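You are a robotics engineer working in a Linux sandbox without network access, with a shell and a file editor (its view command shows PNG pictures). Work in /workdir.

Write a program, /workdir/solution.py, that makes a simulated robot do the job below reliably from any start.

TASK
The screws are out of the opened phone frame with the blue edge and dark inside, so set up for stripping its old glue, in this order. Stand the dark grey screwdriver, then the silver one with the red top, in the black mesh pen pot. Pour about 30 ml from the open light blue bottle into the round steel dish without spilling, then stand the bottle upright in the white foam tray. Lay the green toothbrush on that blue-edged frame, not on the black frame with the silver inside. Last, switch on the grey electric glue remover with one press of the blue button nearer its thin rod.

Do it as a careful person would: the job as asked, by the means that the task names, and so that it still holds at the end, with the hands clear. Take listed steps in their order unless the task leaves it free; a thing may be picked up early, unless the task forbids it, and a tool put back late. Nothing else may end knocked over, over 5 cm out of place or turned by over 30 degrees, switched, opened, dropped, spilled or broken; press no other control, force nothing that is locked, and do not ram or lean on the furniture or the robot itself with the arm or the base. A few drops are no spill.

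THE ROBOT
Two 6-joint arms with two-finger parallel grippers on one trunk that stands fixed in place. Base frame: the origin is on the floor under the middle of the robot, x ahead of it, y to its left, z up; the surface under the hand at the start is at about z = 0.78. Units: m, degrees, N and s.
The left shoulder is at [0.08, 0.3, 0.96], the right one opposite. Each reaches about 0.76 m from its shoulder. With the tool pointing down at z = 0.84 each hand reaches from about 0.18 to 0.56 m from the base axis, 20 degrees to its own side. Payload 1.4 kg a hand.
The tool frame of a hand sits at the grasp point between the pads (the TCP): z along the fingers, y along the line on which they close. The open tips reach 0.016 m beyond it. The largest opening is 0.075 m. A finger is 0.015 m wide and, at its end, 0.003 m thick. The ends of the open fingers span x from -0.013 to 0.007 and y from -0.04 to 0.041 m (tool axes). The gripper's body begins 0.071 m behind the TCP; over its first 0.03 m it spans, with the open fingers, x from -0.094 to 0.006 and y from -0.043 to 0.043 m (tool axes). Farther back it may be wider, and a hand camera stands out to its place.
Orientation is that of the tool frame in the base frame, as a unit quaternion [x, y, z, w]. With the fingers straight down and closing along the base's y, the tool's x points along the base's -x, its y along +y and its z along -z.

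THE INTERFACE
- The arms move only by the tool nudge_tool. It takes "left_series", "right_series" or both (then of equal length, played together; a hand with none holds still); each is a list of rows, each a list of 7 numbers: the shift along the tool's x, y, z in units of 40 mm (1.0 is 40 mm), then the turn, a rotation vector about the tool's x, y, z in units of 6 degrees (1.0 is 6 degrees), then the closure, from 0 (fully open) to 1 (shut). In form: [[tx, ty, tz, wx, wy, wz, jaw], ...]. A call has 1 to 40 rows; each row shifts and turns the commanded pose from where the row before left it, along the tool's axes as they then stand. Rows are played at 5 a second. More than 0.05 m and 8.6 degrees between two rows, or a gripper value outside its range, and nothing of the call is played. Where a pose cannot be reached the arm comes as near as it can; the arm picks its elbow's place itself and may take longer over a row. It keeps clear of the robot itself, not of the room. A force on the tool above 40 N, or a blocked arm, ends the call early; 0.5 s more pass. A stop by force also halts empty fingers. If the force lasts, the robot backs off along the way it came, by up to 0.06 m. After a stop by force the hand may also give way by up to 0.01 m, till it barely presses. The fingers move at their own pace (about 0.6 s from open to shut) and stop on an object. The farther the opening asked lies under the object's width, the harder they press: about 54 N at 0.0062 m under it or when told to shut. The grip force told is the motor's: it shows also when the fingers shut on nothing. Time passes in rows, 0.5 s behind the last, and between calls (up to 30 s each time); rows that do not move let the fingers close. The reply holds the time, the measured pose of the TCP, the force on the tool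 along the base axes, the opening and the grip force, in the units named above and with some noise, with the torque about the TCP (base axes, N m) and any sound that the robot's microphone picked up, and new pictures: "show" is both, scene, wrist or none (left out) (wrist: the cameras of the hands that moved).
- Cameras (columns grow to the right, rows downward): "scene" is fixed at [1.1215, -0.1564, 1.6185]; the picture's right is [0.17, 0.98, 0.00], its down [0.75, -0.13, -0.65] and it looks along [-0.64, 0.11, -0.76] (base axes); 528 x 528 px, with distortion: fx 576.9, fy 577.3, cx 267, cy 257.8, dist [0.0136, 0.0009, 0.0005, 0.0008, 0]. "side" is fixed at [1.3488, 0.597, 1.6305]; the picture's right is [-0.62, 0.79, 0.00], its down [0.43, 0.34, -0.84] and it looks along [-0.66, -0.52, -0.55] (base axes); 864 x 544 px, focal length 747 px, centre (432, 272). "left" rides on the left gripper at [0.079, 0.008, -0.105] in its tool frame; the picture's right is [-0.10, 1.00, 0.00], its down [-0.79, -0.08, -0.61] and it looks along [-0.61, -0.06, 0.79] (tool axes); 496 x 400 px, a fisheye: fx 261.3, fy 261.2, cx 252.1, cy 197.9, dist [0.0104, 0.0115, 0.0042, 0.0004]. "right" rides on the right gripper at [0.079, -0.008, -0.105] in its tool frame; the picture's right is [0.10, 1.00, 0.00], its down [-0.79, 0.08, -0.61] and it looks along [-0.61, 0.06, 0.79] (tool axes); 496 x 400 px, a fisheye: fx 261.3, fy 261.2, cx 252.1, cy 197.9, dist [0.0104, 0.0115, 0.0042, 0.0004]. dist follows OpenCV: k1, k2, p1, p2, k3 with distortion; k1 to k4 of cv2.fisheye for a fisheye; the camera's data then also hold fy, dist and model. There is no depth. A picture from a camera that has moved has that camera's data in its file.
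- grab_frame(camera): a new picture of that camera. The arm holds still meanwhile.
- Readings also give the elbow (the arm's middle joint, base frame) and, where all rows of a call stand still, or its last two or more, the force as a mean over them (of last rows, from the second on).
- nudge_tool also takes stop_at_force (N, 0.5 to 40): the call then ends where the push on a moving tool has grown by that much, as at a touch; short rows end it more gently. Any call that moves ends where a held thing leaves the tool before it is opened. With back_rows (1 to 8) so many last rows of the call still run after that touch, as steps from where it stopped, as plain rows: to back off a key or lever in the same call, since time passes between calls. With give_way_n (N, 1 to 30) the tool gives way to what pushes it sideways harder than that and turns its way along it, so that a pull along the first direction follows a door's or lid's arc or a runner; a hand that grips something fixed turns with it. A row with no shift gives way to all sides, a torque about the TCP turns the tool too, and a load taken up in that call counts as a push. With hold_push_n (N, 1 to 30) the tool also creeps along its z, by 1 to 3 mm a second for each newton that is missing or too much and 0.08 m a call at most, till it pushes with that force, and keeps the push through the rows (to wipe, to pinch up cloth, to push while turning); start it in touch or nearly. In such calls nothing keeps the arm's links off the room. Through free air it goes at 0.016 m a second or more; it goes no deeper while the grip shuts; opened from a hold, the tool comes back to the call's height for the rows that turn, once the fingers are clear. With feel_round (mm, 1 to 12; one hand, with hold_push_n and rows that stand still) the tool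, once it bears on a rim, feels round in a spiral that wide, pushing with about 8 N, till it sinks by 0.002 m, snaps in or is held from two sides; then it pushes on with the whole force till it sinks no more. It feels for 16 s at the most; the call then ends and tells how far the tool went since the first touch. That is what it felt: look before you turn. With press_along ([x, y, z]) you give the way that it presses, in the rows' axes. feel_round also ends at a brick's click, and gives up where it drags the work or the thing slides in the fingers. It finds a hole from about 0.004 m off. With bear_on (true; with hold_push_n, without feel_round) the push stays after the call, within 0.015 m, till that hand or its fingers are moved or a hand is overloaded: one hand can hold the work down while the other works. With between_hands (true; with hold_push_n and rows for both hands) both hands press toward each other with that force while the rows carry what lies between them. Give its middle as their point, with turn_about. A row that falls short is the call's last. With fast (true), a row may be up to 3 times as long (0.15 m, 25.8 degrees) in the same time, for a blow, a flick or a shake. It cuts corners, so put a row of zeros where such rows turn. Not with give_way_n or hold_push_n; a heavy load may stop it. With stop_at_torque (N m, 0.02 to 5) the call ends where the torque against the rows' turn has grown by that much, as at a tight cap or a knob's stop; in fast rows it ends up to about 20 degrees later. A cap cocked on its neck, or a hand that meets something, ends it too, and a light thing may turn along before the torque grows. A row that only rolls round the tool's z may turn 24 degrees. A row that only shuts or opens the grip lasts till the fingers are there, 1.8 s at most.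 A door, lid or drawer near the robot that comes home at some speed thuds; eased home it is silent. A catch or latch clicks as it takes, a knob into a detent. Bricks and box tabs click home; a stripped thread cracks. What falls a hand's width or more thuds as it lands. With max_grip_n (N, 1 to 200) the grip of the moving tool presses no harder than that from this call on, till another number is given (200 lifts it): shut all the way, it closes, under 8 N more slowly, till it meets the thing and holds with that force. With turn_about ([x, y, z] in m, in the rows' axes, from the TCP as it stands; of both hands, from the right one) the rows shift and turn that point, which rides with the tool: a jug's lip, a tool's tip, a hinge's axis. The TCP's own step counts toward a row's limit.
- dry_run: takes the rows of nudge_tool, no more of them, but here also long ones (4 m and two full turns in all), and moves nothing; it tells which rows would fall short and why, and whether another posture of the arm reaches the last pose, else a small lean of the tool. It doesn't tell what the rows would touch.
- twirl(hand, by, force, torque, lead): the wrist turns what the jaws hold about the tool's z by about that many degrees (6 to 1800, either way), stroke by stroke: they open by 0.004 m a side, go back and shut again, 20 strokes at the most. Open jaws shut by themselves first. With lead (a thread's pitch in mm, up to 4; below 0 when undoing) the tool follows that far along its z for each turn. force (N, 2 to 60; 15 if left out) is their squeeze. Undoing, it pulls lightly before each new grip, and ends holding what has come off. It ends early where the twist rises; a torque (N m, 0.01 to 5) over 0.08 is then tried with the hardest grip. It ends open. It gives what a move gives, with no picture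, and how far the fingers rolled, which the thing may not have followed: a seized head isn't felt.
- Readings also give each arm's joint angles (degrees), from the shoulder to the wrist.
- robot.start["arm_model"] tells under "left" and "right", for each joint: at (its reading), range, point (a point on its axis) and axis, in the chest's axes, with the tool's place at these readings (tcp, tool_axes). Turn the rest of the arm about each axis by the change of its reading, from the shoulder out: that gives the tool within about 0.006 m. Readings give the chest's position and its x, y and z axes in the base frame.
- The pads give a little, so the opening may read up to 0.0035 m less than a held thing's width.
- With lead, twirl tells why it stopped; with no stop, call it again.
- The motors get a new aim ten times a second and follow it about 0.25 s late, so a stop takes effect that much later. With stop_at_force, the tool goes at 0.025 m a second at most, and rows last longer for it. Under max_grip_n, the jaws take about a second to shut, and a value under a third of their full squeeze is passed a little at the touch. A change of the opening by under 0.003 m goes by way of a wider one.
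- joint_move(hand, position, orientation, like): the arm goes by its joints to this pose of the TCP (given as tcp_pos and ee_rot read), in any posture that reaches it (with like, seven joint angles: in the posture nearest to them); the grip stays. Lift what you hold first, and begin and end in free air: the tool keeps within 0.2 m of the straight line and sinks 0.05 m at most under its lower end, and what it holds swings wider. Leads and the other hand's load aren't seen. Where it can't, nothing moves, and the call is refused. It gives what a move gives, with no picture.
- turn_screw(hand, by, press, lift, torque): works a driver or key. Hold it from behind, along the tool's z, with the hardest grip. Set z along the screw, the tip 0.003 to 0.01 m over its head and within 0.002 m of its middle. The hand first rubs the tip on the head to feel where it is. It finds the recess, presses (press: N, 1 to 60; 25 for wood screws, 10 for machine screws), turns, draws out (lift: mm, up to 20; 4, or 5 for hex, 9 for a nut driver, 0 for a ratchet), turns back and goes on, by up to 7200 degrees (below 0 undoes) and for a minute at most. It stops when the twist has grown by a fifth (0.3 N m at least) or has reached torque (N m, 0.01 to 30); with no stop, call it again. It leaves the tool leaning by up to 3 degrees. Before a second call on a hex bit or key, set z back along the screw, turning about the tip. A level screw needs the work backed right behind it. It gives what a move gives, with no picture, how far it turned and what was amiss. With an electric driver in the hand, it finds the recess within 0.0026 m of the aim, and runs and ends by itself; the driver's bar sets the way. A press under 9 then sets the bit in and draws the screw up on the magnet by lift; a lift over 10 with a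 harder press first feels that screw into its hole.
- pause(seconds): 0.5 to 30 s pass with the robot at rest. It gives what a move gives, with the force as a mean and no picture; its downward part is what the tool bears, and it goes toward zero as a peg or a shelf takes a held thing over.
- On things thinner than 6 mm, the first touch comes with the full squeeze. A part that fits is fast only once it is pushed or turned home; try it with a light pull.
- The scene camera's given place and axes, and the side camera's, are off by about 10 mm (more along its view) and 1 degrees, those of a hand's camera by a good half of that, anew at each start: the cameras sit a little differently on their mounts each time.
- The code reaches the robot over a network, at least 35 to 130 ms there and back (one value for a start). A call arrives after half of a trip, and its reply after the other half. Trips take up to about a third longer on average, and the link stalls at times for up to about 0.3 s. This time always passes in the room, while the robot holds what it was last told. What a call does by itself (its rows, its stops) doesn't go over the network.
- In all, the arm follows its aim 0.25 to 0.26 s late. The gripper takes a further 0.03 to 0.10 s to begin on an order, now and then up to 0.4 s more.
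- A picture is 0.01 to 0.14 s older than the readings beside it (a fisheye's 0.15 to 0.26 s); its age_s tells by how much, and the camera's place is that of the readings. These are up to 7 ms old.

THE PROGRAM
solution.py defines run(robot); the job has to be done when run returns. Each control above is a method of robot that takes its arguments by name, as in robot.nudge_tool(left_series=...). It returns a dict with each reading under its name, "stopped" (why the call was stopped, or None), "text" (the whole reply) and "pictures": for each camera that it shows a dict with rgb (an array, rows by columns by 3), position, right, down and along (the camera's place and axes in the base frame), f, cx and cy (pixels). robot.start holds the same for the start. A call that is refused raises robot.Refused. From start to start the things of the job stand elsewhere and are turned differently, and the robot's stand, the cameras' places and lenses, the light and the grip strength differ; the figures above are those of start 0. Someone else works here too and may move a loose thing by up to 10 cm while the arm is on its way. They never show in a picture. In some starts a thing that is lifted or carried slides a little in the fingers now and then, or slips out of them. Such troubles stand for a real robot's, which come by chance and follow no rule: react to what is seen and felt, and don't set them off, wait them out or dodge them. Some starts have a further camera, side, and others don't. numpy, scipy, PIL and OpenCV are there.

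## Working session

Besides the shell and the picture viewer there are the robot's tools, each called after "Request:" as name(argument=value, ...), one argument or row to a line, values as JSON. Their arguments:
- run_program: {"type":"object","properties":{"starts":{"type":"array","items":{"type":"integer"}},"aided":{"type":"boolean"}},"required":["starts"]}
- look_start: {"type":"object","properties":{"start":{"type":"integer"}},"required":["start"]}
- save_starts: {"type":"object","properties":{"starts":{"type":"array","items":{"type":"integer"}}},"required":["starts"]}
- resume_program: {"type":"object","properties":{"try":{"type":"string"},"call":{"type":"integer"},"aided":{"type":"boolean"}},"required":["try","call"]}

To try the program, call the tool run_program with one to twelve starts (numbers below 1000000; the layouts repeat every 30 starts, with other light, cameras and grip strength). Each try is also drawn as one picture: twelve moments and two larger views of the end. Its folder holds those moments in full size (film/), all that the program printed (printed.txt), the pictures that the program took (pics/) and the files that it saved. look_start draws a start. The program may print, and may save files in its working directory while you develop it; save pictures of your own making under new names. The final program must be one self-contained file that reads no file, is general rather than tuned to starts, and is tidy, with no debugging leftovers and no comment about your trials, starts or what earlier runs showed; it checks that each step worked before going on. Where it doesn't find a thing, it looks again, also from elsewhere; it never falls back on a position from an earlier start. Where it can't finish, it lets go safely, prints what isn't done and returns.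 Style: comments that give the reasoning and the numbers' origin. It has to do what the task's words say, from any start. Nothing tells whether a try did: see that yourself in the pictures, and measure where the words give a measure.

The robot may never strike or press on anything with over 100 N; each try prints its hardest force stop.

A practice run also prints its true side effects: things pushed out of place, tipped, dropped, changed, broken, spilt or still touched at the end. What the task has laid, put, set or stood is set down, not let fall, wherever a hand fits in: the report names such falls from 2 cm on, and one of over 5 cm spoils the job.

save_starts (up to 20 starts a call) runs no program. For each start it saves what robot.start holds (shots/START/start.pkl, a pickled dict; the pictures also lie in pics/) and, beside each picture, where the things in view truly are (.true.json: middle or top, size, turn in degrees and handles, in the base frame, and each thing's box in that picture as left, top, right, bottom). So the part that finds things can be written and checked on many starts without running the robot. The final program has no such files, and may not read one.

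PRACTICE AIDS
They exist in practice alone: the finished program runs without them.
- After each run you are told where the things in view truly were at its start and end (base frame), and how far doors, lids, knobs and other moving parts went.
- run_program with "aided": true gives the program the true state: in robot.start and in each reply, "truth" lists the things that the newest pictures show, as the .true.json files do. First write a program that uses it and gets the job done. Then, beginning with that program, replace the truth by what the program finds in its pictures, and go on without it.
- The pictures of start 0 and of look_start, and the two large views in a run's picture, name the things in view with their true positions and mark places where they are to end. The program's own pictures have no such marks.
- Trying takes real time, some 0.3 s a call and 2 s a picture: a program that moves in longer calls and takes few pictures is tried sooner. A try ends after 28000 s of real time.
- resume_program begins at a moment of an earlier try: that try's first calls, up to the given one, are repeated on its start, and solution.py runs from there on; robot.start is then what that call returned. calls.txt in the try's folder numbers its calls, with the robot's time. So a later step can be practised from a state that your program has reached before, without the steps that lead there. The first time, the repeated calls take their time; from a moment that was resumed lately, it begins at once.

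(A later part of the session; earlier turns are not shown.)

```bash
cd /workdir; cat src/i_job.py
```

```text
# ---------------------------------------------------------------------------
# The job
# ---------------------------------------------------------------------------

class Job(Handler):
    WANTED = 30.0   # ml
    # Near the horizontal, one more degree tips out a wedge of the bottle's inside: 34 mm wide
    # and from 20 to 124 mm behind the lip, which makes 4.6 ml. At other tilts it is less.
    FLOW = 4.6
    FIRST_TILT = 83.0   # degrees; a half-full bottle is about to run, and one three quarters full has given under 20 ml

    def __init__(self, robot):
        super().__init__(robot)
        self.gauge, self.poured = None, 0.0   # ml in the dish
        self.clicked, self.first_display = False, None
        self.upset = False   # whether the last thing tried has gone wrong

    def settle_in(self, model, target, way_to, seen, may_turn=False):
        """Bring a thing to its place, unless it has been let go or has slipped there already, and see that it is."""
        if model in self.released and np.hypot(*(self.released[model] - self.places[target])[:2, 3]) < 0.12 and seen():
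            return
        arm = next((arm for arm in self.arms.values() if arm.thing is model), None)
        arm = arm or self.fetch(model, [way_to(self.locate(target)[0])], may_turn)
        self.released[model] = self.deliver(arm, way_to, target)
        if model.tube:
            self.remember(model, self.released[model])
        if not seen():
            raise Setback(f"the {model.name} is not to be seen at the {target.name}")

    # -- the screwdrivers

    def in_pot(self, model):
        """Whether a screwdriver's cap shows at the pot's rim, as it does when the tip is on the floor."""
        views = []
        for slant in (0.0, 0.4, 0.4):
            views.append(self.peek(self.places[POT][:3, 3] + 0.08 * UP, slant, avoid=views))
            _, pot = self.nearby(POT, self.places[POT], views[-1:])

            def frames(direction, lean, back):
                return standing(pot, model, direction, lean, 0 * lean, back, 0 * lean)
            score, numbers = optimise(lambda numbers: POTTED[model].score(frames(*numbers), views[-1:]),
                                      [(-np.pi, np.pi), (0.2, 0.72), (0.02, 0.037)], self.random)
            note("in pot", model, score, numbers, pot, views[-1])  #D
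            if score > 0.77:   # a cap that is merely out of sight scores up to 0.76
                self.potted[model] = pose(position=-pot[:3, 3]) @ frames(*numbers)
                self.remember(POT, self.places[POT])
                break
        return model in self.potted

    def stand_driver(self, model):
        self.settle_in(model, POT, lambda pot: into_pot(pot, model), lambda: self.in_pot(model), may_turn=True)

    # -- the bottle

    def measure(self, arm):
        """The millilitres in the dish, seen past the bottle from always the same place."""
        for _ in range(3):
            dish = self.places[DISH]
            lookout = self.gauge and pose(position=dish[:3, 3]) @ self.gauge.lookout
            if not (self.gauge and self.gauge.camera == arm.side and arm.lean(lookout) < SAFE_TILT + 7
                    and arm.slack(q := arm.chain.backward(lookout)) > 0.03 and arm.gap(q) > 0.012):
                # Refraction shifts the floor's picture the more, the lower the camera looks in.
                self.gauge, lookout = None, self.viewpoint([arm], dish[:3, 3] + 0.01 * UP, 0.92, 0.08, far=0.17)[1]
            arm.travel(lookout)
            arm.settle(lookout, 0.002)
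            view = arm.look()
            self.check_hold(arm, view)
            if self.still_there(DISH, [view]):
                self.gauge = self.gauge or Gauge(view, dish, self.poured)
                amount, match = self.gauge.read(view, dish)
                note("gauge", 0, amount, match, dish, view)  #D
                if match > 0.85:   # at the right depth the floor matches by about 0.95 or more
                    return amount
            self.locate(DISH)
        raise Setback("the inside of the dish cannot be seen")

    def tip(self, arm, frames, numbers, aim):
        """Tilt the bottle to `aim` degrees till the flow ends, and back; returns the hand's steepest pose."""
        def sweep(start, end, pace):
            tilts = np.linspace(start, end, 2 + int(abs(end - start) / 4))[1:]
            arm.drive(arm.chain.backward(frames(*numbers, tilts) @ inverse(arm.hold)), pace)

        # The soft joints are up to 2 degrees off their command, so the last bit is crept up on.
        command = aim - 3
        try:
            sweep(ENTRY_TILT, 70, GENTLE)
            sweep(70, command, CREEP)
            while tilt_of(arm.tool @ arm.hold) < aim - 0.25 and command < aim + 4:
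                step = np.clip(0.8 * (aim - tilt_of(arm.tool @ arm.hold)), 0.3, 1.5)
                sweep(command, command + step, CREEP)
                command += step
            arm.send([arm.aim] * 25)   # the flow dies away within 5 s
            note("tipped", aim, command, tilt_of(arm.tool @ arm.hold), apply(arm.tool @ arm.hold, BOTTLE_LIP[None] * UP)[0] - self.places[DISH][:3, 3], arm.look())  #D
            return arm.tool
        finally:
            sweep(tilt_of(arm.tool @ arm.hold), ENTRY_TILT, GENTLE)

    def pour(self):
        """Tilt the bottle a little farther each time, and measure what is in the dish in between."""
        ways = [over_dish(self.locate(DISH)[0]), into_tray(self.locate(TRAY)[0])]
        arm = self.fetch(BOTTLE, ways)
        numbers, steepest, amounts = None, None, []
        for turns in range(20):
            self.poured = self.measure(arm)
            amounts.append(self.poured)
            missing = self.WANTED - self.poured
            if missing < (2.5 if turns < 9 else 5):
                print(f"The dish holds about {self.poured:.0f} ml.")
                return
            if inverse(arm.hold)[2, 3] > 0.088:   # the shoulder begins 90 mm above the foot
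                raise Setback("the bottle has slid down in the fingers, and has to be taken anew")
            frames, numbers = self.approach(arm, over_dish, DISH, numbers)
            # The steps count from the hand's last tilt, as a slide can only have made the bottle's less.
            # So no step gives more than is missing; after one that gave nothing, 3 ml more are risked.
            # The first 8 ml hardly show, hence the limit.
            dry = turns and amounts[-1] < amounts[-2] + 1.5
            step = min((missing + 3 * dry) / self.FLOW, 3.5)
            aim = tilt_of(steepest @ arm.hold) + step if turns else self.FIRST_TILT
            # A bottle that holds enough has begun to run by 100 degrees, and is empty at 112.
            if aim > (112 if self.poured > 5 else 100):
                break
            steepest = self.tip(arm, frames, numbers, aim)
            # A reckoning, which stands only if the dish has to be gauged from a new place.
            if turns and self.poured > 5:
                self.poured += self.FLOW * step
        raise Setback(f"the bottle gives no more than {self.poured:.0f} ml")

    def rests(self, model, target, look, reach):
        """Whether a thing is seen with that look, no farther than `reach` from the target's middle."""
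        views = []
        for slant in (*look.slants[::-1], 0.4):
            guess = self.released[model]
            views.append(self.peek(apply(guess, model.shape[:, :3]).mean(0), slant, avoid=views))
            score, frame = self.nearby(look, look.lying(*guess[:2, 3], heading(guess)), views[-2:])
            _, place = self.nearby(target, self.places[target], views[-2:])
            offset = (inverse(place) @ frame)[:2, 3]
            note("rests", model, score, frame, _, place, offset, views[-1])  #D
            if score > self.FAIR and (abs(offset) < reach).all():
                return True
        return False

    def stand_bottle(self):
        # The tray's floor is 170 by 80 mm and the bottle 37 mm wide.
        self.settle_in(BOTTLE, TRAY, into_tray, lambda: self.rests(BOTTLE, TRAY, STOOD_BOTTLE, (0.065, 0.024)))

    # -- the toothbrush and the glue remover

    def lay_toothbrush(self):
        # The frame is 150 by 72 mm.
        self.settle_in(TOOTHBRUSH, FRAME, onto_frame, lambda: self.rests(TOOTHBRUSH, FRAME, LAID_BRUSH, (0.04, 0.025)))

    def shows_off(self):
        """Find the glue remover and tell whether the display between its buttons still reads as at first."""
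        frame, views = self.locate(REMOVER)
        cells = plan_grid(np.arange(-0.033, -0.009, 0.00025), np.arange(-0.006, 0.006, 0.00025), 0.0265)
        display = views[0].sample(views[0].smooth[..., 1].copy(), apply(frame, cells))
        if self.first_display is None:
            self.first_display = display[12:-12, 10:-10].copy()
        match = cv2.matchTemplate(display, self.first_display, cv2.TM_CCOEFF_NORMED).max()
        note("display", match)  #D
        return match > 0.76   # the same letters match by over 0.85, and the running speed by under 0.65

    def press(self, frame):
        """Press the power button with the shut fingertips until it clicks."""
        def tools(spin, pitch, roll):
            slanted = turn("z", spin) @ turn("y", pitch) @ turn("x", roll) @ DOWN
            # The lowest part of the fingertips (10 by 6 mm) is to meet the button's middle, 28 mm up.
            low = np.clip(-10 * slanted[..., 2, :2], -1, 1) * [0.005, 0.003]
            return pose(position=frame[:3, 3] + 0.028 * UP) @ slanted @ shift(-0.001 - low[..., 0], -low[..., 1], -TIP)

        options = []
        for arm in self.arms.values():
            self.park(arm)
        for arm in self.arms.values():
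            def merit(numbers):
                run = shift(z=np.array([0.05, -0.003])) @ tools(*numbers)[:, None]
                return arm.merit([(run, 0.0, NOTHING, ())]) - 0.5 * np.hypot(*numbers[1:])
            value, numbers = self.best_of(merit, [(-np.pi, np.pi), (-0.5, 0.5), (-0.3, 0.3)])
            note("plan", arm.side, value, numbers)  #D
            options.append((value, arm, tools(*numbers)))
        value, arm, tool = max(options, key=lambda option: option[0])
        if value < 0:
            raise Setback("no hand can reach the power button")
        arm.opening = 0.05
        arm.travel(shift(z=0.05) @ tool)
        self.check_neighbours(arm)
        view = arm.look()
        score, seen = BUTTONS.refit(frame, [view])
        note("hover", REMOVER, score, seen, drift(seen, frame), view)  #D
        if score < 0.6 or drift(seen, frame) > 0.008:
            raise Setback("the glue remover is no longer where it was")
        tool = pose(position=(seen - frame)[:3, 3] / 2) @ tool
        arm.grip(0.0)
        arm.line(shift(z=0.02) @ tool, GENTLE)
        arm.settle(shift(z=0.012) @ tool, 0.002)
        arm.settle(shift(z=0.006) @ tool)
        # Down in small steps, never back, so that there is one press only. The soft joints
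        # give about 1 mm for each newton, so even the last step presses with under 15 N.
        start = arm.aim
        for depth in np.arange(0.002, 0.025, 0.002):
            arm.send([shift(z=-depth) @ start])
            note("press", depth, (arm.tool - tool)[:3, 3], arm.reply[arm.side + "_ft_force"])  #D
            if "click" in arm.reply.get("heard", ""):
                self.clicked = True
                break
        arm.line(shift(z=0.05) @ tool, GENTLE)

    def switch_on(self):
        """One press only: a second one would switch it off again."""
        off = self.shows_off()
        if off and not self.clicked:
            self.press(self.places[REMOVER])
            off = self.shows_off()
        if off:
            raise Setback("its display has not changed")

    # -- the whole

    def attempt(self, task, step):
        """Try a step up to five times. After a setback it begins again, from what is then seen."""
        for _ in range(5):
            try:
                if self.upset:
                    self.recover()
                self.upset = False
                step(self)
                return True
            except (Setback, self.robot.Refused, *BREAKDOWNS) as trouble:
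                print(f"Could not {task}: {trouble}.")
                note("SETBACK", trouble, traceback.format_exc() * isinstance(trouble, BREAKDOWNS))  #D
                self.upset = True
        return False

    def work(self, steps):
        """Do the steps in their order. None needs the one before it, but all need the preparations."""
        done = []
        for task, step in steps:
            check(self, str(STEPS.index((task, step))))  #D
            if self.attempt(task, step):
                done.append(task)
            elif not self.places:
                break
        self.attempt("take the hands away", Job.recover)
        for task, _ in steps:
            print("Done:" if task in done else "Not done:", task)


STEPS = [("get to know the bench", Job.get_bearings),
         ("find the things", Job.take_stock),
         ("stand the dark grey screwdriver in the pen pot", lambda job: job.stand_driver(GREY_DRIVER)),
         ("stand the silver screwdriver in the pen pot", lambda job: job.stand_driver(SILVER_DRIVER)),
         ("pour 30 ml into the steel dish", Job.pour),
         ("stand the bottle in the foam tray", Job.stand_bottle),
         ("lay the toothbrush on the blue-edged frame", Job.lay_toothbrush),
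         ("switch on the glue remover", Job.switch_on)]


def run(robot):
    Job(robot).work(STEPS)
```

```bash
cd /workdir; cat src/h_hands.py
```

```text
# ---------------------------------------------------------------------------
# Finding, taking and putting down
# ---------------------------------------------------------------------------

class Handler(Cell):
    SURE, FAIR = 0.8, 0.7                  # things score 0.85 and more in close pictures, look-alikes under 0.8
    EXTENT = (0.05, -0.9), (0.9, 0.7)      # the part of the bench that the arms can reach
    ROOMY = 0.33                           # a plan with this merit leaves the fingers some 6 mm

    def __init__(self, robot):
        super().__init__(robot)
        self.places = {}   # model -> its pose, as last seen
        self.released = {}   # model -> the pose in which it left the hand, at its place or by a slip
        self.potted = {}   # screwdriver -> its pose from the pot's foot
        self.random = np.random.default_rng(0)

    # -- finding

    def remember(self, model, frame):
        self.places[model] = frame
        if model.tube:
            self.room.note_tube(model.name, frame[:2, 3], *model.tube)
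        else:   # it is seen to lie in the open, so the low tents beside it are those over its flat neighbours
            self.room.flatten(apply(frame, model.shape[:, :3]).mean(0), 0.12, 0.075)
        for driver, inside in self.potted.items():
            self.room.shapes[driver.name] = carried(pose(position=self.places[POT][:3, 3]) @ inside, driver.shape)

    def take_stock(self):
        views = self.survey.views
        tops = {level: TopView(views, level, *self.EXTENT) for level in {model.level for model in THINGS}}
        for model in THINGS:
            for _, frame in model.find(views, tops[model.level])[:1]:
                self.remember(model, frame)

    def guesses(self, model):
        """Where to look for a thing: where it was last, then what new and ever wider looks suggest."""
        if model in self.places:
            yield self.places[model]
        for wider in (0, 3):
            views = []
            for arm in self.arms.values():
                if wider and not arm.thing:
                    views += self.look_round(arm, wider)
                self.park(arm)
            views += self.watch()
            for score, frame in model.find(views, TopView(views, model.level, *self.EXTENT))[:2]:
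                note("guess", model, score, frame)  #D
                if score > 0.45:
                    yield frame

    def nearby(self, model, guess, views, reach=0.16):
        """The best score and pose at the guess, or else within `reach` of it."""
        fits = [model.refit(guess, views, 0.003)]
        if fits[0][0] < self.SURE:
            top = TopView(views, model.level, guess[:2, 3] - reach - 0.04, guess[:2, 3] + reach + 0.04)
            fits += [fit for fit in model.find(views, top) if apart(fit[1], guess) < reach]
        return max(fits, key=lambda fit: fit[0])

    def inspect(self, model, guess):
        """A thing's score and pose in two new close pictures of the guess, and those pictures."""
        middle, views = apply(guess, model.shape[:, :3]).mean(0), []
        if model.tube:
            self.room.tubes["guess"] = guess[:2, 3], *model.tube
        for slant in model.slants:
            views.append(self.peek(middle, slant, far=0.25 if model in (POT, BOTTLE) else 0.19, avoid=views))
        score, frame = self.nearby(model, guess, views)
        note("locate", model, score, frame, views)  #D
        # A find off to the side does not count: half of it may be out of sight.
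        return score * (apart(frame, guess) < 0.02), frame, views

    def locate(self, model):
        """Where a thing is now, and the close pictures that show it."""
        def inspections():
            for guess in self.guesses(model):
                for _ in range(3):
                    score, frame, views = self.inspect(model, guess)
                    yield score, frame, views
                    # It may have been moved, perhaps between the two pictures.
                    score, guess = self.nearby(model, guess, views[-1:] + self.watch())
                    note("moved?", model, score, guess)  #D
                    if score < 0.6:
                        break

        # Poor light or the dark floor behind the bench's edge can leave no more than a fair likeness. That
        # will do at the thing's last place, and within a shove of it if the whole bench has nothing better.
        best = 0, None
        for score, frame, views in inspections():
            moved = apart(frame, self.places[model]) if model in self.places else 0.1
            if score > (self.FAIR if moved < 0.012 else self.SURE):
                break
            best = max(best, (score * (moved < 0.12), frame), key=lambda fit: fit[0])
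        else:
            score, frame, views = self.inspect(model, best[1]) if best[0] > self.FAIR else (0, None, None)
        self.room.tubes.pop("guess", None)
        if score < self.FAIR:
            raise Setback(f"the {model.name} is not to be found")
        self.remember(model, frame)
        return frame, views

    def still_there(self, model, views):
        score, frame = model.refit(self.places[model], views, 0.003)
        note("there?", model, score, drift(frame, self.places[model]), views)  #D
        return score > 0.57 and drift(frame, self.places[model]) < 0.009

    def check_neighbours(self, arm, *others):
        """Before a hand goes down: make sure that no tall thing, but for the `others`, has been moved into its way."""
        here = arm.tool
        for model in {POT, BOTTLE}.intersection(self.places).difference(others):
            before = self.places[model]
            if apart(here @ shift(z=-0.08), before) < 0.32:
                score, frame = self.nearby(model, before, self.watch(), 0.115)   # things are moved by 10 cm at most
                note("near", model, apart(here @ shift(z=-0.08), before), score, apart(frame, before))  #D
                if score > 0.62 and apart(frame, before) > 0.02:
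                    if apart(self.locate(model)[0], before) > 0.01:
                        raise Setback(f"the {model.name} has been moved")
                    self.park(arm.other)
                    arm.travel(here)

    def free_places(self, model):
        """Resting poses on the bare bench, with 25 mm of room all round."""
        top = TopView(self.watch(), 0.0, *self.EXTENT)
        parts, _ = ndimage.label(top.shows(BARE) == 0)
        bare = (parts == 0) | (np.bincount(parts.ravel())[parts] < 12)   # specks of dirt do not count
        room = ndimage.distance_transform_edt(bare, sampling=top.CELL).astype(np.float32)
        cells = top.grid[::12, ::12][room[::12, ::12] > 0.025]
        cell, yaw = combinations(np.arange(len(cells)), np.arange(16) * np.pi / 8)
        places = model.lying(*cells[cell, :2].T, yaw)
        if len(places):
            places = places[(top.sample(room, apply(places, model.shape[:, :3])) - model.shape[:, 3]).min(1) > 0.02]
        return self.random.permutation(places)

    # -- planning

    def best_of(self, merit, bounds):
        """The random search can get stuck, so it starts anew while the plan is tight."""
        results = [optimise(merit, bounds, self.random)]
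        while len(results) < 4 and -5 < max(value for value, _ in results) < 0.55:
            results.append(optimise(merit, bounds, self.random))
        return max(results, key=lambda result: result[0])

    def plan_grasp(self, model, grasp, frames, ways, opening):
        """How to take a thing so that these ways go best too: the merit, the arm and its pose.

        The thing may lie at any one of `frames`; the one that is best is returned last.
        """
        options, count = [], 1 + len(grasp.bounds)
        bounds = [(0, len(frames) - 0.01), *grasp.bounds] + [bound for _, more in ways for bound in more]
        for arm in self.arms.values():
            def merit(numbers):
                frame = frames[numbers[0].astype(int)]
                tool = grasp.tools(frame, *numbers[1:count])
                return fetching_merit(arm, model, frame, tool, opening, ways, numbers[count:])
            value, numbers = self.best_of(merit, bounds)
            note("plan", model, arm.side, value, numbers)  #D
            frame = frames[int(numbers[0])]
            options.append((value, arm, grasp.tools(frame, *numbers[1:count]), frame))
        return max(options, key=lambda option: option[0])

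    def plan_way(self, arm, way, usual):
        """Good numbers for a way, with the thing as it lies in the hand; the `usual` ones while they do."""
        def merit(numbers):
            return carrying_merit(arm, arm.thing, arm.hold, [way], numbers)

        if usual is not None and merit(usual[:, None])[0] > self.ROOMY:
            return usual
        value, numbers = self.best_of(merit, way[1])
        note("way", arm.thing, arm.side, value, numbers)  #D
        if value < 0.05:
            raise Setback(f"the {arm.thing.name} cannot get there as it is held")
        return numbers

    def turning_plan(self, model, frame, ways, opening):
        """How to lay a screwdriver on a free place from which it gets into the pot more easily."""
        places = self.free_places(model)
        if not len(places):
            return -np.inf, None, None, None
        grasps = [(arm, TURNING_GRASPS[model].tools(frame, tilt, flip))
                  for arm in self.arms.values() for tilt in (-0.3, 0, 0.3, 0.55) for flip in (0, 1)]
        merits = np.array([fetching_merit(arm, model, frame, np.tile(tool, (len(places), 1, 1)), opening,
                                          [onto_bench(places)], [np.arange(len(places))]) for arm, tool in grasps])
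        easy = merits.max(0) >= min(0.7, merits.max() - 0.1)
        second, _, _, place = self.plan_grasp(model, GRASPS[model], places[easy], ways, GRASPS[model].width + 0.018)
        merits = merits[:, drift(places, place).argmin()]
        return min(merits.max(), second), *grasps[merits.argmax()], place

    # -- taking

    def fetch(self, model, ways, may_turn=False):
        """Find a thing and take it in a way that suits what is to follow; returns the arm."""
        frame, views = self.locate(model)
        for arm in self.arms.values():
            self.park(arm)
        grasp = GRASPS[model]
        merit, arm, tool, _ = self.plan_grasp(model, grasp, frame[None], ways, grasp.fingers(frame, views)[0])
        if may_turn and merit < self.ROOMY:
            turning = TURNING_GRASPS[model]
            better, turner, first, place = self.turning_plan(model, frame, ways, turning.fingers(frame, views)[0])
            if better > merit + 0.1:
                self.take(turner, first, model, turning, views)
                self.remember(model, self.deliver(turner, lambda _: onto_bench(place[None])))
                return self.fetch(model, ways)
        if merit < 0.1:
            raise Setback(f"no hand can take the {model.name} to its place")
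        self.take(arm, tool, model, grasp, views)
        return arm

    def take(self, arm, tool, model, grasp, views):
        """Grasp a thing that has just been located in these views, and lift it."""
        frame = self.places[model]
        opening, aside = grasp.fingers(frame, views)
        hold = inverse(tool) @ frame
        self.park(arm.other)
        arm.opening = max(opening, 0.05)
        arm.travel(tool @ shift(z=-HOVER))
        self.check_neighbours(arm, model)
        view = arm.look()
        score, seen = model.refit(frame, [view], 0.004)
        note("hover", model, score, seen, drift(seen, frame), view)  #D
        if score < 0.6 or drift(seen, frame) > 0.015:
            raise Setback(f"the {model.name} is no longer where it was")
        # This picture is taken in nearly the posture of the grasp, so it has the last word sideways.
        # Along its line of sight it can be a centimetre off, and the two earlier ones stand.
        across = tool[:3, 1] * ((seen @ inverse(hold) - tool)[:3, 3] @ tool[:3, 1])
        frame = pose(position=across) @ frame
        tool = pose(position=across + aside * frame[:3, 1]) @ tool
        arm.opening = opening
        arm.line(tool @ shift(z=-0.025))
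        arm.settle(tool @ shift(z=-0.02), 0.002)
        miss = arm.settle(tool)
        note("down", model, miss, arm.tool)  #D
        if miss > 0.005:
            raise Setback(f"something is in the way of the fingers at the {model.name}")
        arm.grip(0.0)
        note("shut", model, arm.width, arm.look())  #D
        if not grasp.width - 0.0055 < arm.width < grasp.width + 0.004:   # the pads give by up to 3.5 mm
            raise Setback(f"the fingers did not close on the {model.name}")
        # The pads centre the thing and square it, so only its place between them is in question.
        actual = inverse(arm.tool) @ frame
        swing = turn("y", rotvec(actual @ inverse(hold))[1])
        arm.carry(model, pose((swing @ hold)[:3, :3], actual[:3, 3] * [1, 0, 1]))
        self.room.tubes.pop(model.name, None)
        arm.line(lifted(model, arm.tool), GENTLE)
        self.check_hold(arm, arm.look())

    def check_hold(self, arm, view):
        """Make sure that the thing is still in the hand; returns whether it lies there as before."""
        model = arm.thing
        note("hold", model, arm.width, view, arm.hold)  #D
        if arm.width < 0.003:
            raise Setback(f"the {model.name} has slipped out of the fingers")
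        if model is TOOTHBRUSH:   # it is held in the middle, so its weight cannot swing it
            return True
        if model is BOTTLE:
            slide = bottle_slide(view, arm.hold)
        else:
            slide = driver_slide(model, [view, *self.overview()], arm.hold)
        if alike(slide, np.eye(4), 0.004, 0.07):   # three times the fits' scatter
            return True
        arm.carry(model, slide @ arm.hold)
        return False

    # -- putting down

    def approach(self, arm, way_to, target, numbers=None):
        """Bring the held thing to where its way to the target begins; returns that way and its numbers.

        On the way there the target may be moved or the thing may slide, so both are looked at again.
        """
        confirmed = target is None
        for _ in range(5):
            way = way_to(self.places.get(target))
            self.park(arm.other)
            numbers = self.plan_way(arm, way, numbers)
            entry = way[0](*numbers)[0] @ inverse(arm.hold)
            arm.travel(entry)
            self.check_neighbours(arm, arm.thing, target)
            arm.settle(entry, 0.003)
            view = arm.look()
            if not self.check_hold(arm, view):
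                continue
            if confirmed or self.still_there(target, [view, *self.watch()]):
                return way[0], numbers
            before = self.places[target]
            confirmed = drift(self.locate(target)[0], before) < 0.005   # then the arm only hid it
        raise Setback(f"the {arm.thing.name} cannot be lined up with its place")

    def deliver(self, arm, way_to, target=None):
        """Put the held thing down and withdraw; returns the pose in which it was let go."""
        model = arm.thing
        frames, numbers = self.approach(arm, way_to, target)
        run = frames(*numbers) @ inverse(arm.hold)
        arm.line(blend(run[-1], run[0], 0.008 / apart(run[-1], run[0])), GENTLE)
        miss = arm.settle(run[-1], 0.0015)
        view = arm.look()  #D
        note("put", model, miss, arm.width, view)  #D
        if target: self.still_there(target, [view, *self.watch()])  #D
        # Some way may be missing because it has slid and touched down early. The bare bench holds no other surprise.
        if miss > 0.018 and target:
            raise Setback(f"the {model.name} met something on its way down")
        if miss > 0.004:
            arm.line(arm.tool, GENTLE)   # takes the push off, so that the opening hand does not drop
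        arm.grip(release_width(model))
        arm.carry(None)
        for tool in withdrawal(model, run):
            arm.line(tool, GENTLE)
        return frames(*numbers)[-1]

    def recover(self):
        """After a setback: put down whatever is held, on a free place, and take both hands away."""
        for arm in self.arms.values():
            model = arm.thing
            if model and arm.width < 0.003:
                # It has slipped out, and is somewhere below the hand. It gets a wide berth till it is found.
                frame = self.released[model] = arm.tool @ arm.hold
                self.places[model] = model.lying(*frame[:2, 3], heading(frame))
                if model.tube:
                    self.room.tubes[model.name] = frame[:2, 3], model.tube[0] + 0.03, model.tube[1], 1.0
                arm.carry(None)
            elif not model and arm.width < FULL_OPEN - 0.01:
                arm.grip(arm.width + 0.01)
            if arm.tool[2, 3] < BENCH + 0.13:
                # A load is lifted; empty fingers are drawn back along themselves, off whatever lies between them.
                up, back = (0.04, 0.0) if arm.thing else (0.01, 0.04)
                try:
                    arm.line(shift(z=up) @ arm.tool @ shift(z=-back), GENTLE)
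                except Setback:
                    pass   # the way to the rest pose is planned from wherever the hand is
            self.park(arm)
        for arm in self.arms.values():
            model = arm.thing
            if model:
                way = onto_bench(np.array([self.places[model], *self.free_places(model)]))
                self.remember(model, self.deliver(arm, lambda _: way))
                self.park(arm)
```

```bash
cd /workdir; sed -n 70,170p runs/032_start104/out.txt | cut -c1-200
```

```text
   [held] 155 err [13.  9.  4.] tilt 57 78.7 w 0.0215
 160  112  646 in pot silver screwdriver 0.8313 [-0.34   0.447  0.021] (447.3 26.9 780.0 |0) <v057 left>
== checkpoint 4 call 160 rss 432
 165  116  669 locate steel dish 0.9185 (594.3 -176.4 780.0 |0) <v058 right> <v059 right>
 169  120  693 locate white foam tray 0.9891 (708.2 -318.7 780.0 |-89) <v060 right> <v061 right>
 173  122  710 locate light blue bottle 0.9516 (613.6 -320.2 780.0 |0) <v062 right> <v063 right>
 174  122  714 plan light blue bottle left -11.0000 [ 0.017  0.956  1.043  0.064 -0.119  2.538 -0.15   0.086 -0.007  1.566]
 174  135  727 plan light blue bottle right 0.5022 [ 0.386  0.211  1.02   0.076  1.552 -0.753 -0.54   0.075 -0.023  0.625]
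 176  135  744 hover light blue bottle 0.9133 (594.3 -325.9 780.0 |0) 0.0201 <v064 right>
 176  135  744 SETBACK the light blue bottle is no longer where it was 
 182  137  768 locate steel dish 0.9033 (595.5 -176.1 780.0 |0) <v065 right> <v066 right>
 186  141  789 locate white foam tray 0.9891 (709.3 -316.7 780.0 |-89) <v067 right> <v068 right>
 190  143  805 locate light blue bottle 0.8741 (612.0 -319.7 780.0 |0) <v069 right> <v070 right>
 191  143  808 plan light blue bottle left -11.0000 [ 0.157  0.241  1.062  0.074  2.06  -3.09  -0.597  0.076  0.02   0.839]
 191  146  812 plan light blue bottle right 0.5771 [ 0.379 -0.826  1.017  0.077  1.941  0.438  0.19   0.089 -0.025  1.689]
 194  147  823 near pen pot 0.3163 0.7111 0.0008
 195  147  826 hover light blue bottle 0.9021 (599.9 -307.2 780.0 |0) 0.0173 <v071 right>
 195  147  826 SETBACK the light blue bottle is no longer where it was 
 201  150  844 locate steel dish 0.9448 (595.3 -176.8 780.0 |0) <v072 right> <v073 right>
 205  153  865 locate white foam tray 0.9924 (708.9 -318.1 780.0 |-89) <v074 right> <v075 right>
 209  156  880 locate light blue bottle 0.9368 (611.6 -319.8 780.0 |0) <v076 right> <v077 right>
 210  156  883 plan light blue bottle left -11.0000 [ 0.658 -1.086  0.907  0.068  1.35  -0.325 -0.192  0.074 -0.001 -1.275]
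 210  168  896 plan light blue bottle right 0.5232 [ 0.847  1.052  0.995  0.075 -1.494 -0.607 -0.52   0.085 -0.025 -0.161]
 212  169  911 hover light blue bottle 0.8329 (608.4 -321.3 780.0 |0) 0.0035 <v078 right>
 223  169  919 down light blue bottle 0.0004 (610.3 -317.3 851.5 |-120)
 225  169  924 shut light blue bottle 0.0350 <v079 right>
   [held] 226 err [ 2.  1. -0.] tilt 1 2.0 w 0.035
   [held] 227 err [ 1.  1. -1.] tilt 1 2.0 w 0.035
 227  169  929 hold light blue bottle 0.0350 <v080 right> (61.2 0.0 38.1 |-107)
 227  170  929 slide 0.6032 (-0.9 0.0 -5.7 |0) -2.3657
   [held] 228 err [0. 1. 3.] tilt 48 46.4 w 0.035
   [held] 230 err [0. 1. 4.] tilt 49 48.1 w 0.035
 230  170  942 hold light blue bottle 0.0350 <v081 right> (58.7 0.0 34.9 |-108)
 230  170  942 slide 0.6798 (-0.4 0.0 -0.0 |0) 0.2905
 230  170  942 there? steel dish 0.9661 0.0049 <v082 right>
 230  171  943 gauge 0 0.0000 1.0000 (595.3 -176.8 780.0 |0) <v083 right>
 230  171  943 way light blue bottle right 0.5543 [ 2.098 -1.26   0.509  0.07 ]
   [held] 233 err [1. 3. 5.] tilt 53 49.9 w 0.035
 233  172  954 hold light blue bottle 0.0350 <v084 right> (58.7 0.0 34.9 |-108)
 233  172  955 slide 0.5855 (-0.1 0.0 0.3 |0) 0.7776
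 235  172  957 there? steel dish 0.9237 0.0009 <v085 right> <v086 scene> <v087 side>
   [held] 242 err [0. 2. 6.] tilt 85 82.8 w 0.035
 242  172 1014 tipped 83.0000 83.9361 82.7555 [ 0.003 -0.01   0.086] <v088 right>
   [held] 245 err [-2.  0.  5.] tilt 49 47.7 w 0.035
   [held] 246 err [-2.  1.  5.] tilt 49 47.8 w 0.035
 246  172 1047 hold light blue bottle 0.0350 <v089 right> (58.7 0.0 34.9 |-108)
 246  173 1047 slide 0.6858 (-0.1 0.0 -0.5 |0) -0.0630
 246  173 1047 there? steel dish 0.9633 0.0022 <v090 right>
 246  173 1048 gauge 0 0.0000 0.9995 (595.3 -176.8 780.0 |0) <v091 right>
   [held] 248 err [-0.  4.  5.] tilt 52 49.4 w 0.035
 248  173 1056 hold light blue bottle 0.0350 <v092 right> (58.7 0.0 34.9 |-108)
 248  173 1056 slide 0.5906 (-1.8 0.0 3.2 |0) 5.6002
   [held] 249 err [-1.  3.  3.] tilt 48 50.0 w 0.035
   [held] 251 err [-1.  2.  3.] tilt 48 49.9 w 0.035
 251  173 1063 hold light blue bottle 0.0350 <v093 right> (60.0 0.0 32.2 |-106)
 251  174 1063 slide 0.5748 (0.1 0.0 0.3 |0) 0.2719
 253  174 1067 there? steel dish 0.9376 0.0007 <v094 right> <v095 scene> <v096 side>
   [held] 255 err [2. 4. 3.] tilt 85 88.0 w 0.035
   [held] 261 err [1. 3. 3.] tilt 89 92.0 w 0.035
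 261  174 1131 tipped 91.8165 92.9352 92.0044 [ 0.003 -0.008  0.079] <v097 right>
   [held] 263 err [-1.  1.  3.] tilt 49 48.9 w 0.035
   [held] 267 err [-1.  1.  4.] tilt 49 49.0 w 0.035
 267  174 1156 hold light blue bottle 0.0350 <v098 right> (60.0 0.0 32.2 |-106)
 267  175 1156 slide 0.6813 (1.3 0.0 -3.4 |0) -4.0690
 267  175 1156 there? steel dish 0.9614 0.0018 <v099 right>
 267  175 1156 gauge 0 22.4827 0.9887 (595.3 -176.8 780.0 |0) <v100 right>
   [held] 270 err [1. 3. 5.] tilt 51 49.7 w 0.035
 270  175 1167 hold light blue bottle 0.0350 <v101 right> (58.9 0.0 33.0 |-108)
 270  175 1167 slide 0.5821 (-0.5 0.0 3.6 |0) 3.7170
 272  175 1171 there? steel dish 0.9287 0.0012 <v102 right> <v103 scene> <v104 side>
   [held] 279 err [0. 3. 6.] tilt 90 89.5 w 0.0348
 279  176 1229 tipped 89.5743 90.3507 89.4730 [ 0.004 -0.009  0.082] <v105 right>
   [held] 283 err [-2.  1.  6.] tilt 49 48.2 w 0.0348
 283  176 1252 hold light blue bottle 0.0348 <v106 right> (58.9 0.0 33.0 |-108)
 283  176 1253 slide 0.6827 (1.1 0.0 -0.3 |0) -1.8796
 283  176 1253 there? steel dish 0.9618 0.0023 <v107 right>
 283  176 1253 gauge 0 30.4405 0.9832 (595.3 -176.8 780.0 |0) <v108 right>
== checkpoint 5 call 283 rss 432
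 283  177 1254 way light blue bottle right 0.8351 [-0.021  0.26 ]
   [held] 284 err [ 2. -1.  4.] tilt 1 0.5 w 0.0348
   [held] 285 err [ 2. -1.  4.] tilt 1 0.3 w 0.0348
 285  178 1271 hold light blue bottle 0.0348 <v109 right> (58.9 0.0 33.0 |-108)
 285  178 1271 slide 0.6427 (1.5 0.0 0.2 |0) -2.9516
 287  178 1275 there? white foam tray 0.9901 0.0010 <v110 right> <v111 scene> <v112 side>
   [held] 289 err [3. 1. 4.] tilt 0 0.9 w 0.0348
   [held] 292 err [ 2. -0.  4.] tilt 0 1.0 w 0.0348
 292  178 1286 put light blue bottle 0.0053 0.0348 <v113 right>
 294  178 1289 there? white foam tray 0.9342 0.0018 <v114 right> <v115 scene> <v116 side>
 301  180 1306 rests light blue bottle 0.8314 (712.2 -297.5 784.0 |-74) 0.9393 (707.7 -317.8 780.0 |-89) [-0.02   0.005] <v117 right>
== checkpoint 6 call 301 rss 432
 305  183 1324 locate blue-edged phone frame 0.9408 (434.1 -130.2 780.0 |-33) <v118 right> <v119 right>
 310  186 1343 locate green toothbrush 0.8042 (507.7 172.1 786.0 |-64) <v120 left> <v121 left>
 311  189 1351 plan green toothbrush left 1.0488 [ 0.558  0.464  0.251  0.078 -0.08 ]
 311  189 1351 plan green toothbrush right -11.0000 [0.777 0.076 0.54  0.028 0.057]
 314  190 1360 near pen pot 0.2538 0.7100 0.0007
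 315  190 1362 hover green toothbrush 0.9290 (508.0 164.3 786.0 |-65) 0.0086 <v122 left>
 323  190 1374 down green toothbrush 0.0016 (501.4 173.7 798.6 |117)
 325  190 1379 shut green toothbrush 0.0122 <v123 left>
   [held] 326 err [-8. -1.  6.] tilt 2 0.7 w 0.0122
   [held] 327 err [-8. -1.  6.] tilt 2 0.7 w 0.0122
 327  190 1384 hold green toothbrush 0.0122 <v124 left> (1.7 0.0 13.1 |-180)
```

```bash
cd /workdir; awk '/checkpoint 4/,/checkpoint 5/' runs/032_start103/out.txt | cut -c1-170 | tail -75
```

```text
 185  131  906 gauge 0 0.6947 0.9995 (587.8 -69.3 780.0 |0) <v072 right>
   [held] 188 err [-0.  1.  0.] tilt 48 49.7 w 0.0348
 188  132  921 hold light blue bottle 0.0348 <v073 right> (60.5 0.0 53.1 |134)
 188  132  921 slide 0.6595 (2.2 0.0 -0.4 |0) -1.6200
 190  132  924 there? steel dish 0.9421 0.0010 <v074 right> <v075 scene> <v076 side>
   [held] 191 err [ 3.  1. -0.] tilt 67 69.0 w 0.0348
   [held] 194 err [5. 1. 2.] tilt 80 81.4 w 0.0348
   [held] 197 err [4. 2. 1.] tilt 81 82.8 w 0.0348
 197  132  957 tipped 82.9888 84.2333 82.7906 [ 0.006 -0.007  0.09 ] <v077 right>
   [held] 198 err [-0.  1.  0.] tilt 48 49.8 w 0.0348
   [held] 199 err [ 0. -1. -2.] tilt 40 40.1 w 0.0348
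   [held] 201 err [ 2. -1. -2.] tilt 41 41.1 w 0.0348
 201  132  984 hold light blue bottle 0.0348 <v078 right> (60.5 0.0 53.1 |134)
 201  133  984 slide 0.6702 (-0.2 0.0 0.1 |0) 0.1323
 201  133  984 there? steel dish 0.8960 0.0034 <v079 right>
 201  133  984 gauge 0 1.0514 0.9981 (587.8 -69.3 780.0 |0) <v080 right>
   [held] 202 err [1. 1. 2.] tilt 48 49.6 w 0.0348
   [held] 204 err [1. 1. 1.] tilt 48 49.8 w 0.0348
 204  133 1000 hold light blue bottle 0.0348 <v081 right> (60.5 0.0 53.1 |134)
 204  134 1001 slide 0.6520 (3.7 0.0 0.0 |0) -2.4373
 206  134 1005 there? steel dish 0.9425 0.0010 <v082 right> <v083 scene> <v084 side>
   [held] 207 err [4. 2. 2.] tilt 67 68.9 w 0.0348
   [held] 213 err [5. 2. 2.] tilt 84 86.1 w 0.0348
 213  134 1063 tipped 86.2907 87.4198 86.1368 [ 0.005 -0.008  0.088] <v085 right>
   [held] 214 err [0. 1. 2.] tilt 48 49.4 w 0.0348
   [held] 215 err [ 1. -1. -1.] tilt 40 40.2 w 0.0348
   [held] 219 err [ 3. -1. -2.] tilt 41 40.9 w 0.0348
 219  134 1106 hold light blue bottle 0.0348 <v086 right> (60.5 0.0 53.1 |134)
 219  135 1106 slide 0.6690 (0.6 0.0 0.9 |0) -0.1310
 219  135 1106 there? steel dish 0.8942 0.0035 <v087 right>
 219  135 1106 gauge 0 1.4146 0.9918 (587.8 -69.3 780.0 |0) <v088 right>
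   [held] 220 err [0. 1. 1.] tilt 48 49.7 w 0.0348
   [held] 222 err [0. 1. 1.] tilt 48 49.7 w 0.0348
 222  135 1125 hold light blue bottle 0.0348 <v089 right> (60.5 0.0 53.1 |134)
 222  135 1126 slide 0.6556 (3.2 0.0 -0.0 |0) -2.3749
 224  135 1129 there? steel dish 0.9417 0.0014 <v090 right> <v091 scene> <v092 side>
   [held] 225 err [5. 1. 1.] tilt 67 68.8 w 0.0348
   [held] 232 err [5. 1. 2.] tilt 87 89.7 w 0.0348
 232  136 1186 tipped 89.6370 91.0890 89.6507 [ 0.005 -0.006  0.089] <v093 right>
   [held] 233 err [-0.  2.  1.] tilt 48 49.7 w 0.0348
   [held] 234 err [ 1. -1. -1.] tilt 40 40.1 w 0.0348
   [held] 235 err [ 1. -0. -2.] tilt 40 40.2 w 0.0348
 235  136 1216 hold light blue bottle 0.0348 <v094 right> (60.5 0.0 53.1 |134)
 235  136 1216 slide 0.6748 (-0.1 0.0 -0.2 |0) -0.6420
 235  136 1216 there? steel dish 0.8959 0.0029 <v095 right>
 235  136 1216 gauge 0 9.9319 0.9940 (587.8 -69.3 780.0 |0) <v096 right>
   [held] 238 err [-1.  1.  1.] tilt 48 49.9 w 0.0348
 238  137 1236 hold light blue bottle 0.0348 <v097 right> (60.5 0.0 53.1 |134)
 238  137 1237 slide 0.6517 (0.8 0.0 0.5 |0) -0.5387
 240  137 1240 there? steel dish 0.9425 0.0012 <v098 right> <v099 scene> <v100 side>
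   [held] 241 err [3. 1. 1.] tilt 67 68.9 w 0.0348
   [held] 247 err [5. 1. 2.] tilt 91 93.0 w 0.0348
 247  137 1302 tipped 93.1507 94.2020 92.9641 [ 0.004 -0.006  0.089] <v101 right>
   [held] 248 err [-0.  1.  1.] tilt 48 49.8 w 0.0348
   [held] 249 err [ 2. -0. -3.] tilt 41 40.6 w 0.0348
   [held] 252 err [ 1. -0. -3.] tilt 41 40.8 w 0.0348
 252  138 1331 hold light blue bottle 0.0348 <v102 right> (60.5 0.0 53.1 |134)
 252  138 1332 slide 0.6759 (0.3 0.0 -0.5 |0) 2.6036
 252  138 1332 there? steel dish 0.8963 0.0040 <v103 right>
 252  138 1333 gauge 0 25.7301 0.9935 (587.8 -69.3 780.0 |0) <v104 right>
   [held] 253 err [0. 1. 0.] tilt 50 49.7 w 0.0348
   [held] 255 err [ 0.  1. -0.] tilt 50 50.0 w 0.0348
 255  138 1352 hold light blue bottle 0.0348 <v105 right> (60.5 0.0 53.1 |134)
 255  139 1353 slide 0.6583 (3.6 0.0 -0.6 |0) -0.8250
 257  139 1357 there? steel dish 0.9424 0.0011 <v106 right> <v107 scene> <v108 side>
   [held] 258 err [5. 1. 0.] tilt 69 69.0 w 0.0348
   [held] 264 err [6. 2. 1.] tilt 94 93.7 w 0.0348
 264  139 1425 tipped 93.8924 94.9379 93.6913 [ 0.004 -0.006  0.089] <v109 right>
   [held] 265 err [1. 1. 0.] tilt 50 49.9 w 0.0346
   [held] 268 err [ 3. -0. -2.] tilt 41 40.8 w 0.0346
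 268  139 1466 hold light blue bottle 0.0346 <v110 right> (60.5 0.0 53.1 |134)
 268  140 1467 slide 0.6749 (1.0 0.0 0.1 |0) 2.0616
 268  140 1467 there? steel dish 0.9005 0.0032 <v111 right>
 268  140 1467 gauge 0 36.6900 0.9851 (587.8 -69.3 780.0 |0) <v112 right>
== checkpoint 5 call 268 rss 424
```

```bash
cd /workdir; cat src/g_ways.py; cat t_pourlog.py
```

```text
# ---------------------------------------------------------------------------
# Ways to grasp and to put down. Each is a function of a few free numbers, with their bounds.
# ---------------------------------------------------------------------------

BOTTLE_LIP = np.array([0.009, 0, 0.12])
HOVER = 0.06      # how far short of a grasp the hand stops for a last look
ENTRY_TILT = 50   # degrees; pouring begins and ends here, well before anything flows


def optimise(merit, bounds, random):
    """The numbers with the highest merit: one wide random search, then variations on the best."""
    low, high = np.array(bounds, float).T
    trials = random.uniform(low, high, (1000 * len(low), len(low)))
    for spread in np.geomspace(0.1, 0.012, 4 + len(low)):
        values = merit(trials.T)
        best = trials[np.argsort(-values)[:10]]
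        if values.max() < -5:   # nothing is even within reach
            break
        trials = np.repeat(best, 20, 0) + spread * (high - low) * random.normal(size=(200, len(low)))
        leap = random.random(trials.shape) < 0.5 / len(low)
        trials = np.where(leap, random.uniform(low, high, trials.shape), np.clip(trials, low, high))
        trials[::20] = best
    return values.max(), best[0]


class Pinch:
    """Across a slim thing, with the hand tilted along it and the fingertips 1 mm over the bench."""

    def __init__(self, along, width, most_tilt):
        self.along, self.width, self.bounds = along, width, [(-min(most_tilt, 0.6), most_tilt), (0, 1)]

    def tools(self, frame, tilt, flip):
        middle = (frame @ shift(x=self.along))[..., :3, 3]
        # Where the thing's axis crosses a finger's two edges, from the corner at the straight one.
        # The tip is 10 mm wide and the other edge slants by 0.59.
        up = middle[..., 2] - BENCH - 0.001 + 0.01 * np.minimum(np.sin(tilt), 0)
        ends = up * np.tan(tilt), (up - 0.01 * np.sin(tilt)) * np.tan(tilt - 0.59) - 0.01 * np.cos(tilt)
        return (pose(position=middle) @ turn("z", heading(frame) + np.pi * np.round(flip))
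                @ shift(x=np.mean(ends, 0), z=-up) @ turn("y", -tilt) @ DOWN @ shift(x=-FINGER_EDGE, z=-TIP))

    def fingers(self, frame, views):
        """The opening and the sideways shift that fit between the thing and its neighbours."""
        half, edges = self.width / 2, []
        steps = half + np.arange(0.004, 0.024, 0.001)
        for sign in (-1, 1):
            points = apply(frame, plan_grid(self.along + np.array([-0.006, 0, 0.006]), sign * steps, 0))
            bare = np.max([view.sample(view.shows(GROUND), points).mean(0) for view in views], 0) > 0.5
            free = steps[np.argmin(np.r_[bare[:-1], False])]
            # The fingertip is 4 mm thick; it goes midway, but 3 to 9 mm from the thing.
            edges.append(sign * np.clip((half + free - 0.004) / 2, half + 0.003, half + 0.009))
        return edges[1] - edges[0], np.mean(edges)


class Clasp:
    """Round the bottle's body, slanting down from any side.

    The grip is above its centre of mass, so that a slide can only make it tilt less.
    """

    width, bounds = 0.0365, [(-np.pi, np.pi), (0.8, 1.2), (0.06, 0.078)]

    def tools(self, frame, side, tilt, height):
        return (pose(position=frame[..., :3, 3]) @ turn("z", side) @ shift(z=height) @ turn("y", -tilt)
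                @ DOWN @ shift(x=0.002, z=0.003))

    def fingers(self, _frame, _views):
        """The bottle stands free, so the hand opens fully and needs no shift."""
        return FULL_OPEN, 0.0


# The screwdrivers are held at or just below their caps, so that their tips reach the pot's floor
# while the fingers are at its rim. To be turned round on the bench they are held in the middle.
GRASPS = {GREY_DRIVER: Pinch(-0.059, 0.0175, 0.75), SILVER_DRIVER: Pinch(0.026, 0.0094, 0.45),
          TOOTHBRUSH: Pinch(0.0, 0.015, 0.75), BOTTLE: Clasp()}
TURNING_GRASPS = {GREY_DRIVER: Pinch(0.005, 0.013, 0.6), SILVER_DRIVER: Pinch(0.05, 0.0094, 0.6)}


def standing(pot, model, direction, lean, spin, back, aside):
    """A screwdriver with its tip just over the pot's floor (4 mm thick), leaning toward `direction`."""
    return (pose(position=pot[:3, 3]) @ turn("z", direction) @ shift(-back, aside, 0.006) @ turn("y", lean)
            @ turn("z", spin) @ turn("y", np.pi / 2) @ shift(x=-model.shape[-1, 0]))


def into_pot(pot, model):
    """Leaning a little, so that the hand stays outside the rim. The tip goes in midway, where it has most room."""
    def frames(*numbers):
        direction, lean, spin, back, aside = (np.asarray(number)[..., None] for number in numbers)
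        rise = np.array([1, 0.25, 0])
        return shift(z=0.115 * rise) @ standing(pot, model, direction, lean, spin, back * (1 - rise), aside)
    aside = 0.0 if model is GREY_DRIVER else 0.022   # the second one goes beside the first
    return frames, [(-np.pi, np.pi), (0.2, 0.4), (-np.pi, np.pi), (0.005, 0.028), (-aside, aside)]


def onto_frame(frame):
    """Middle on middle and lengthwise, either way round; the frame's top is 11 mm over the bench."""
    def frames(flip, askew):
        laid = frame @ turn("z", np.pi * np.round(flip) + askew) @ shift(z=0.011 + 0.007)
        return laid[..., None, :, :] @ shift(z=np.array([0.04, 0]))
    return frames, [(0, 1), (-0.08, 0.08)]


def into_tray(tray):
    """Upright near the tray's middle; its floor is 4 mm over the bench."""
    def frames(along, spin):
        return (tray @ shift(x=along, z=0.003) @ turn("z", spin))[..., None, :, :] @ shift(z=np.array([0.05, 0]))
    return frames, [(-0.025, 0.025), (-np.pi, np.pi)]


def onto_bench(places):
    """Down onto one of these resting poses."""
    def frames(number):
        return shift(z=np.array([0.05, 0])) @ places[np.asarray(number).astype(int)][..., None, :, :]
    return frames, [(0, len(places) - 0.01)]


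def over_dish(dish):
    """Tilting about the lip, which stays 10 mm short of the dish's middle and as low as it can."""
    def frames(direction, spin, more_spin, height, tilts=(ENTRY_TILT, 65, 80, 96)):
        direction, spin, more_spin, height = (np.asarray(v)[..., None] for v in (direction, spin, more_spin, height))
        tilts = np.radians(tilts)
        # The foot stays 55 mm over the bench: the dish is 25 mm high and the arm may sag by 16 mm.
        lip = np.maximum(height, 0.055 + BOTTLE_LIP[2] * np.cos(tilts) + BOTTLE_LIP[0] * np.sin(tilts))
        return (pose(position=dish[:3, 3]) @ turn("z", direction) @ shift(x=-0.01, z=lip) @ turn("y", tilts)
                @ pose(position=-BOTTLE_LIP) @ turn("z", spin + more_spin * (tilts - 1.3)))
    return frames, [(-np.pi, np.pi), (-np.pi, np.pi), (-0.6, 0.6), (0.066, 0.09)]


def stream_gap(tools, bottles):
    """How far the falling liquid stays beyond the fingers' tips or their slanted edges."""
    stream = apply(bottles, BOTTLE_LIP[None] * UP) - np.array([0.015, 0.035, 0.06])[:, None] * UP
    x, _, z = np.moveaxis(apply(inverse(tools), stream), -1, 0)
    return np.maximum(0.64 * z - 0.77 * x - 0.012, z - TIP).min((-1, -2))


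def release_width(model):
    """How far the fingers open to let go: no wider than needed, as the pot's rim is close."""
    return 0.06 if model is BOTTLE else GRASPS[model].width + 0.012


def lifted(model, tool):
    """The hand's pose once it has raised a thing clear of the bench; the bottle also has to clear the dish."""
    return shift(z=0.075 if model is BOTTLE else 0.04) @ tool


def withdrawal(model, run):
    """The poses by which the open hand leaves, after it has put a thing down along `run`."""
    return run[..., (-1, 0), :, :] @ shift(z=-0.05 if model is BOTTLE else -0.015)


def carrying_merit(arm, model, hold, ways, numbers, before=()):
    """The merit of taking a thing along these ways; `hold` is its pose in the hand."""
    legs, load, terms = list(before), carried(hold, model.shape), []
    for frames, bounds in ways:
        things, numbers = frames(*numbers[:len(bounds)]), numbers[len(bounds):]
        run = things @ inverse(hold)[..., None, :, :]
        legs.append((run, release_width(model), load, (model.name,)))
        if model.spills and things[0, -1, 2, 2] < 0.5:
            terms.append(stream_gap(run[:, 2:], things[:, 2:]) / 0.016)
        else:
            legs.append((withdrawal(model, run), release_width(model), NOTHING, (model.name,)))
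    return soft_least(np.array([arm.merit(legs), *terms]))


def fetching_merit(arm, model, frame, tool, opening, ways, numbers):
    """The merit of grasping a thing at `frame` with the hand at `tool`, and then taking it along these ways."""
    taking = np.stack([tool @ shift(z=-HOVER), tool, lifted(model, tool)], 1), opening, NOTHING, (model.name,)
    return carrying_merit(arm, model, inverse(tool) @ frame, ways, numbers, [taking])
import sys,re
for d in sys.argv[1:]:
    print('==',d);tt=None;sl=[]
    for l in open(d+'/out.txt'):
        w=l.split()
        if '[held]' in l: tt=l.split('tilt')[1].split()[0]
        elif ' slide ' in l: sl.append('%.1f'%float(w[-1]))
        elif ' tipped ' in l: print('  true',tt,'believed %.1f'%float(w[6]),l[l.index('['):l.index(']')+1],end=' ')
        elif ' gauge ' in l: print('gauge %.1f %.3f'%(float(w[5]),float(w[6])),'slides',sl,re.search(r'v\d+',l)[0]);sl=[]
```

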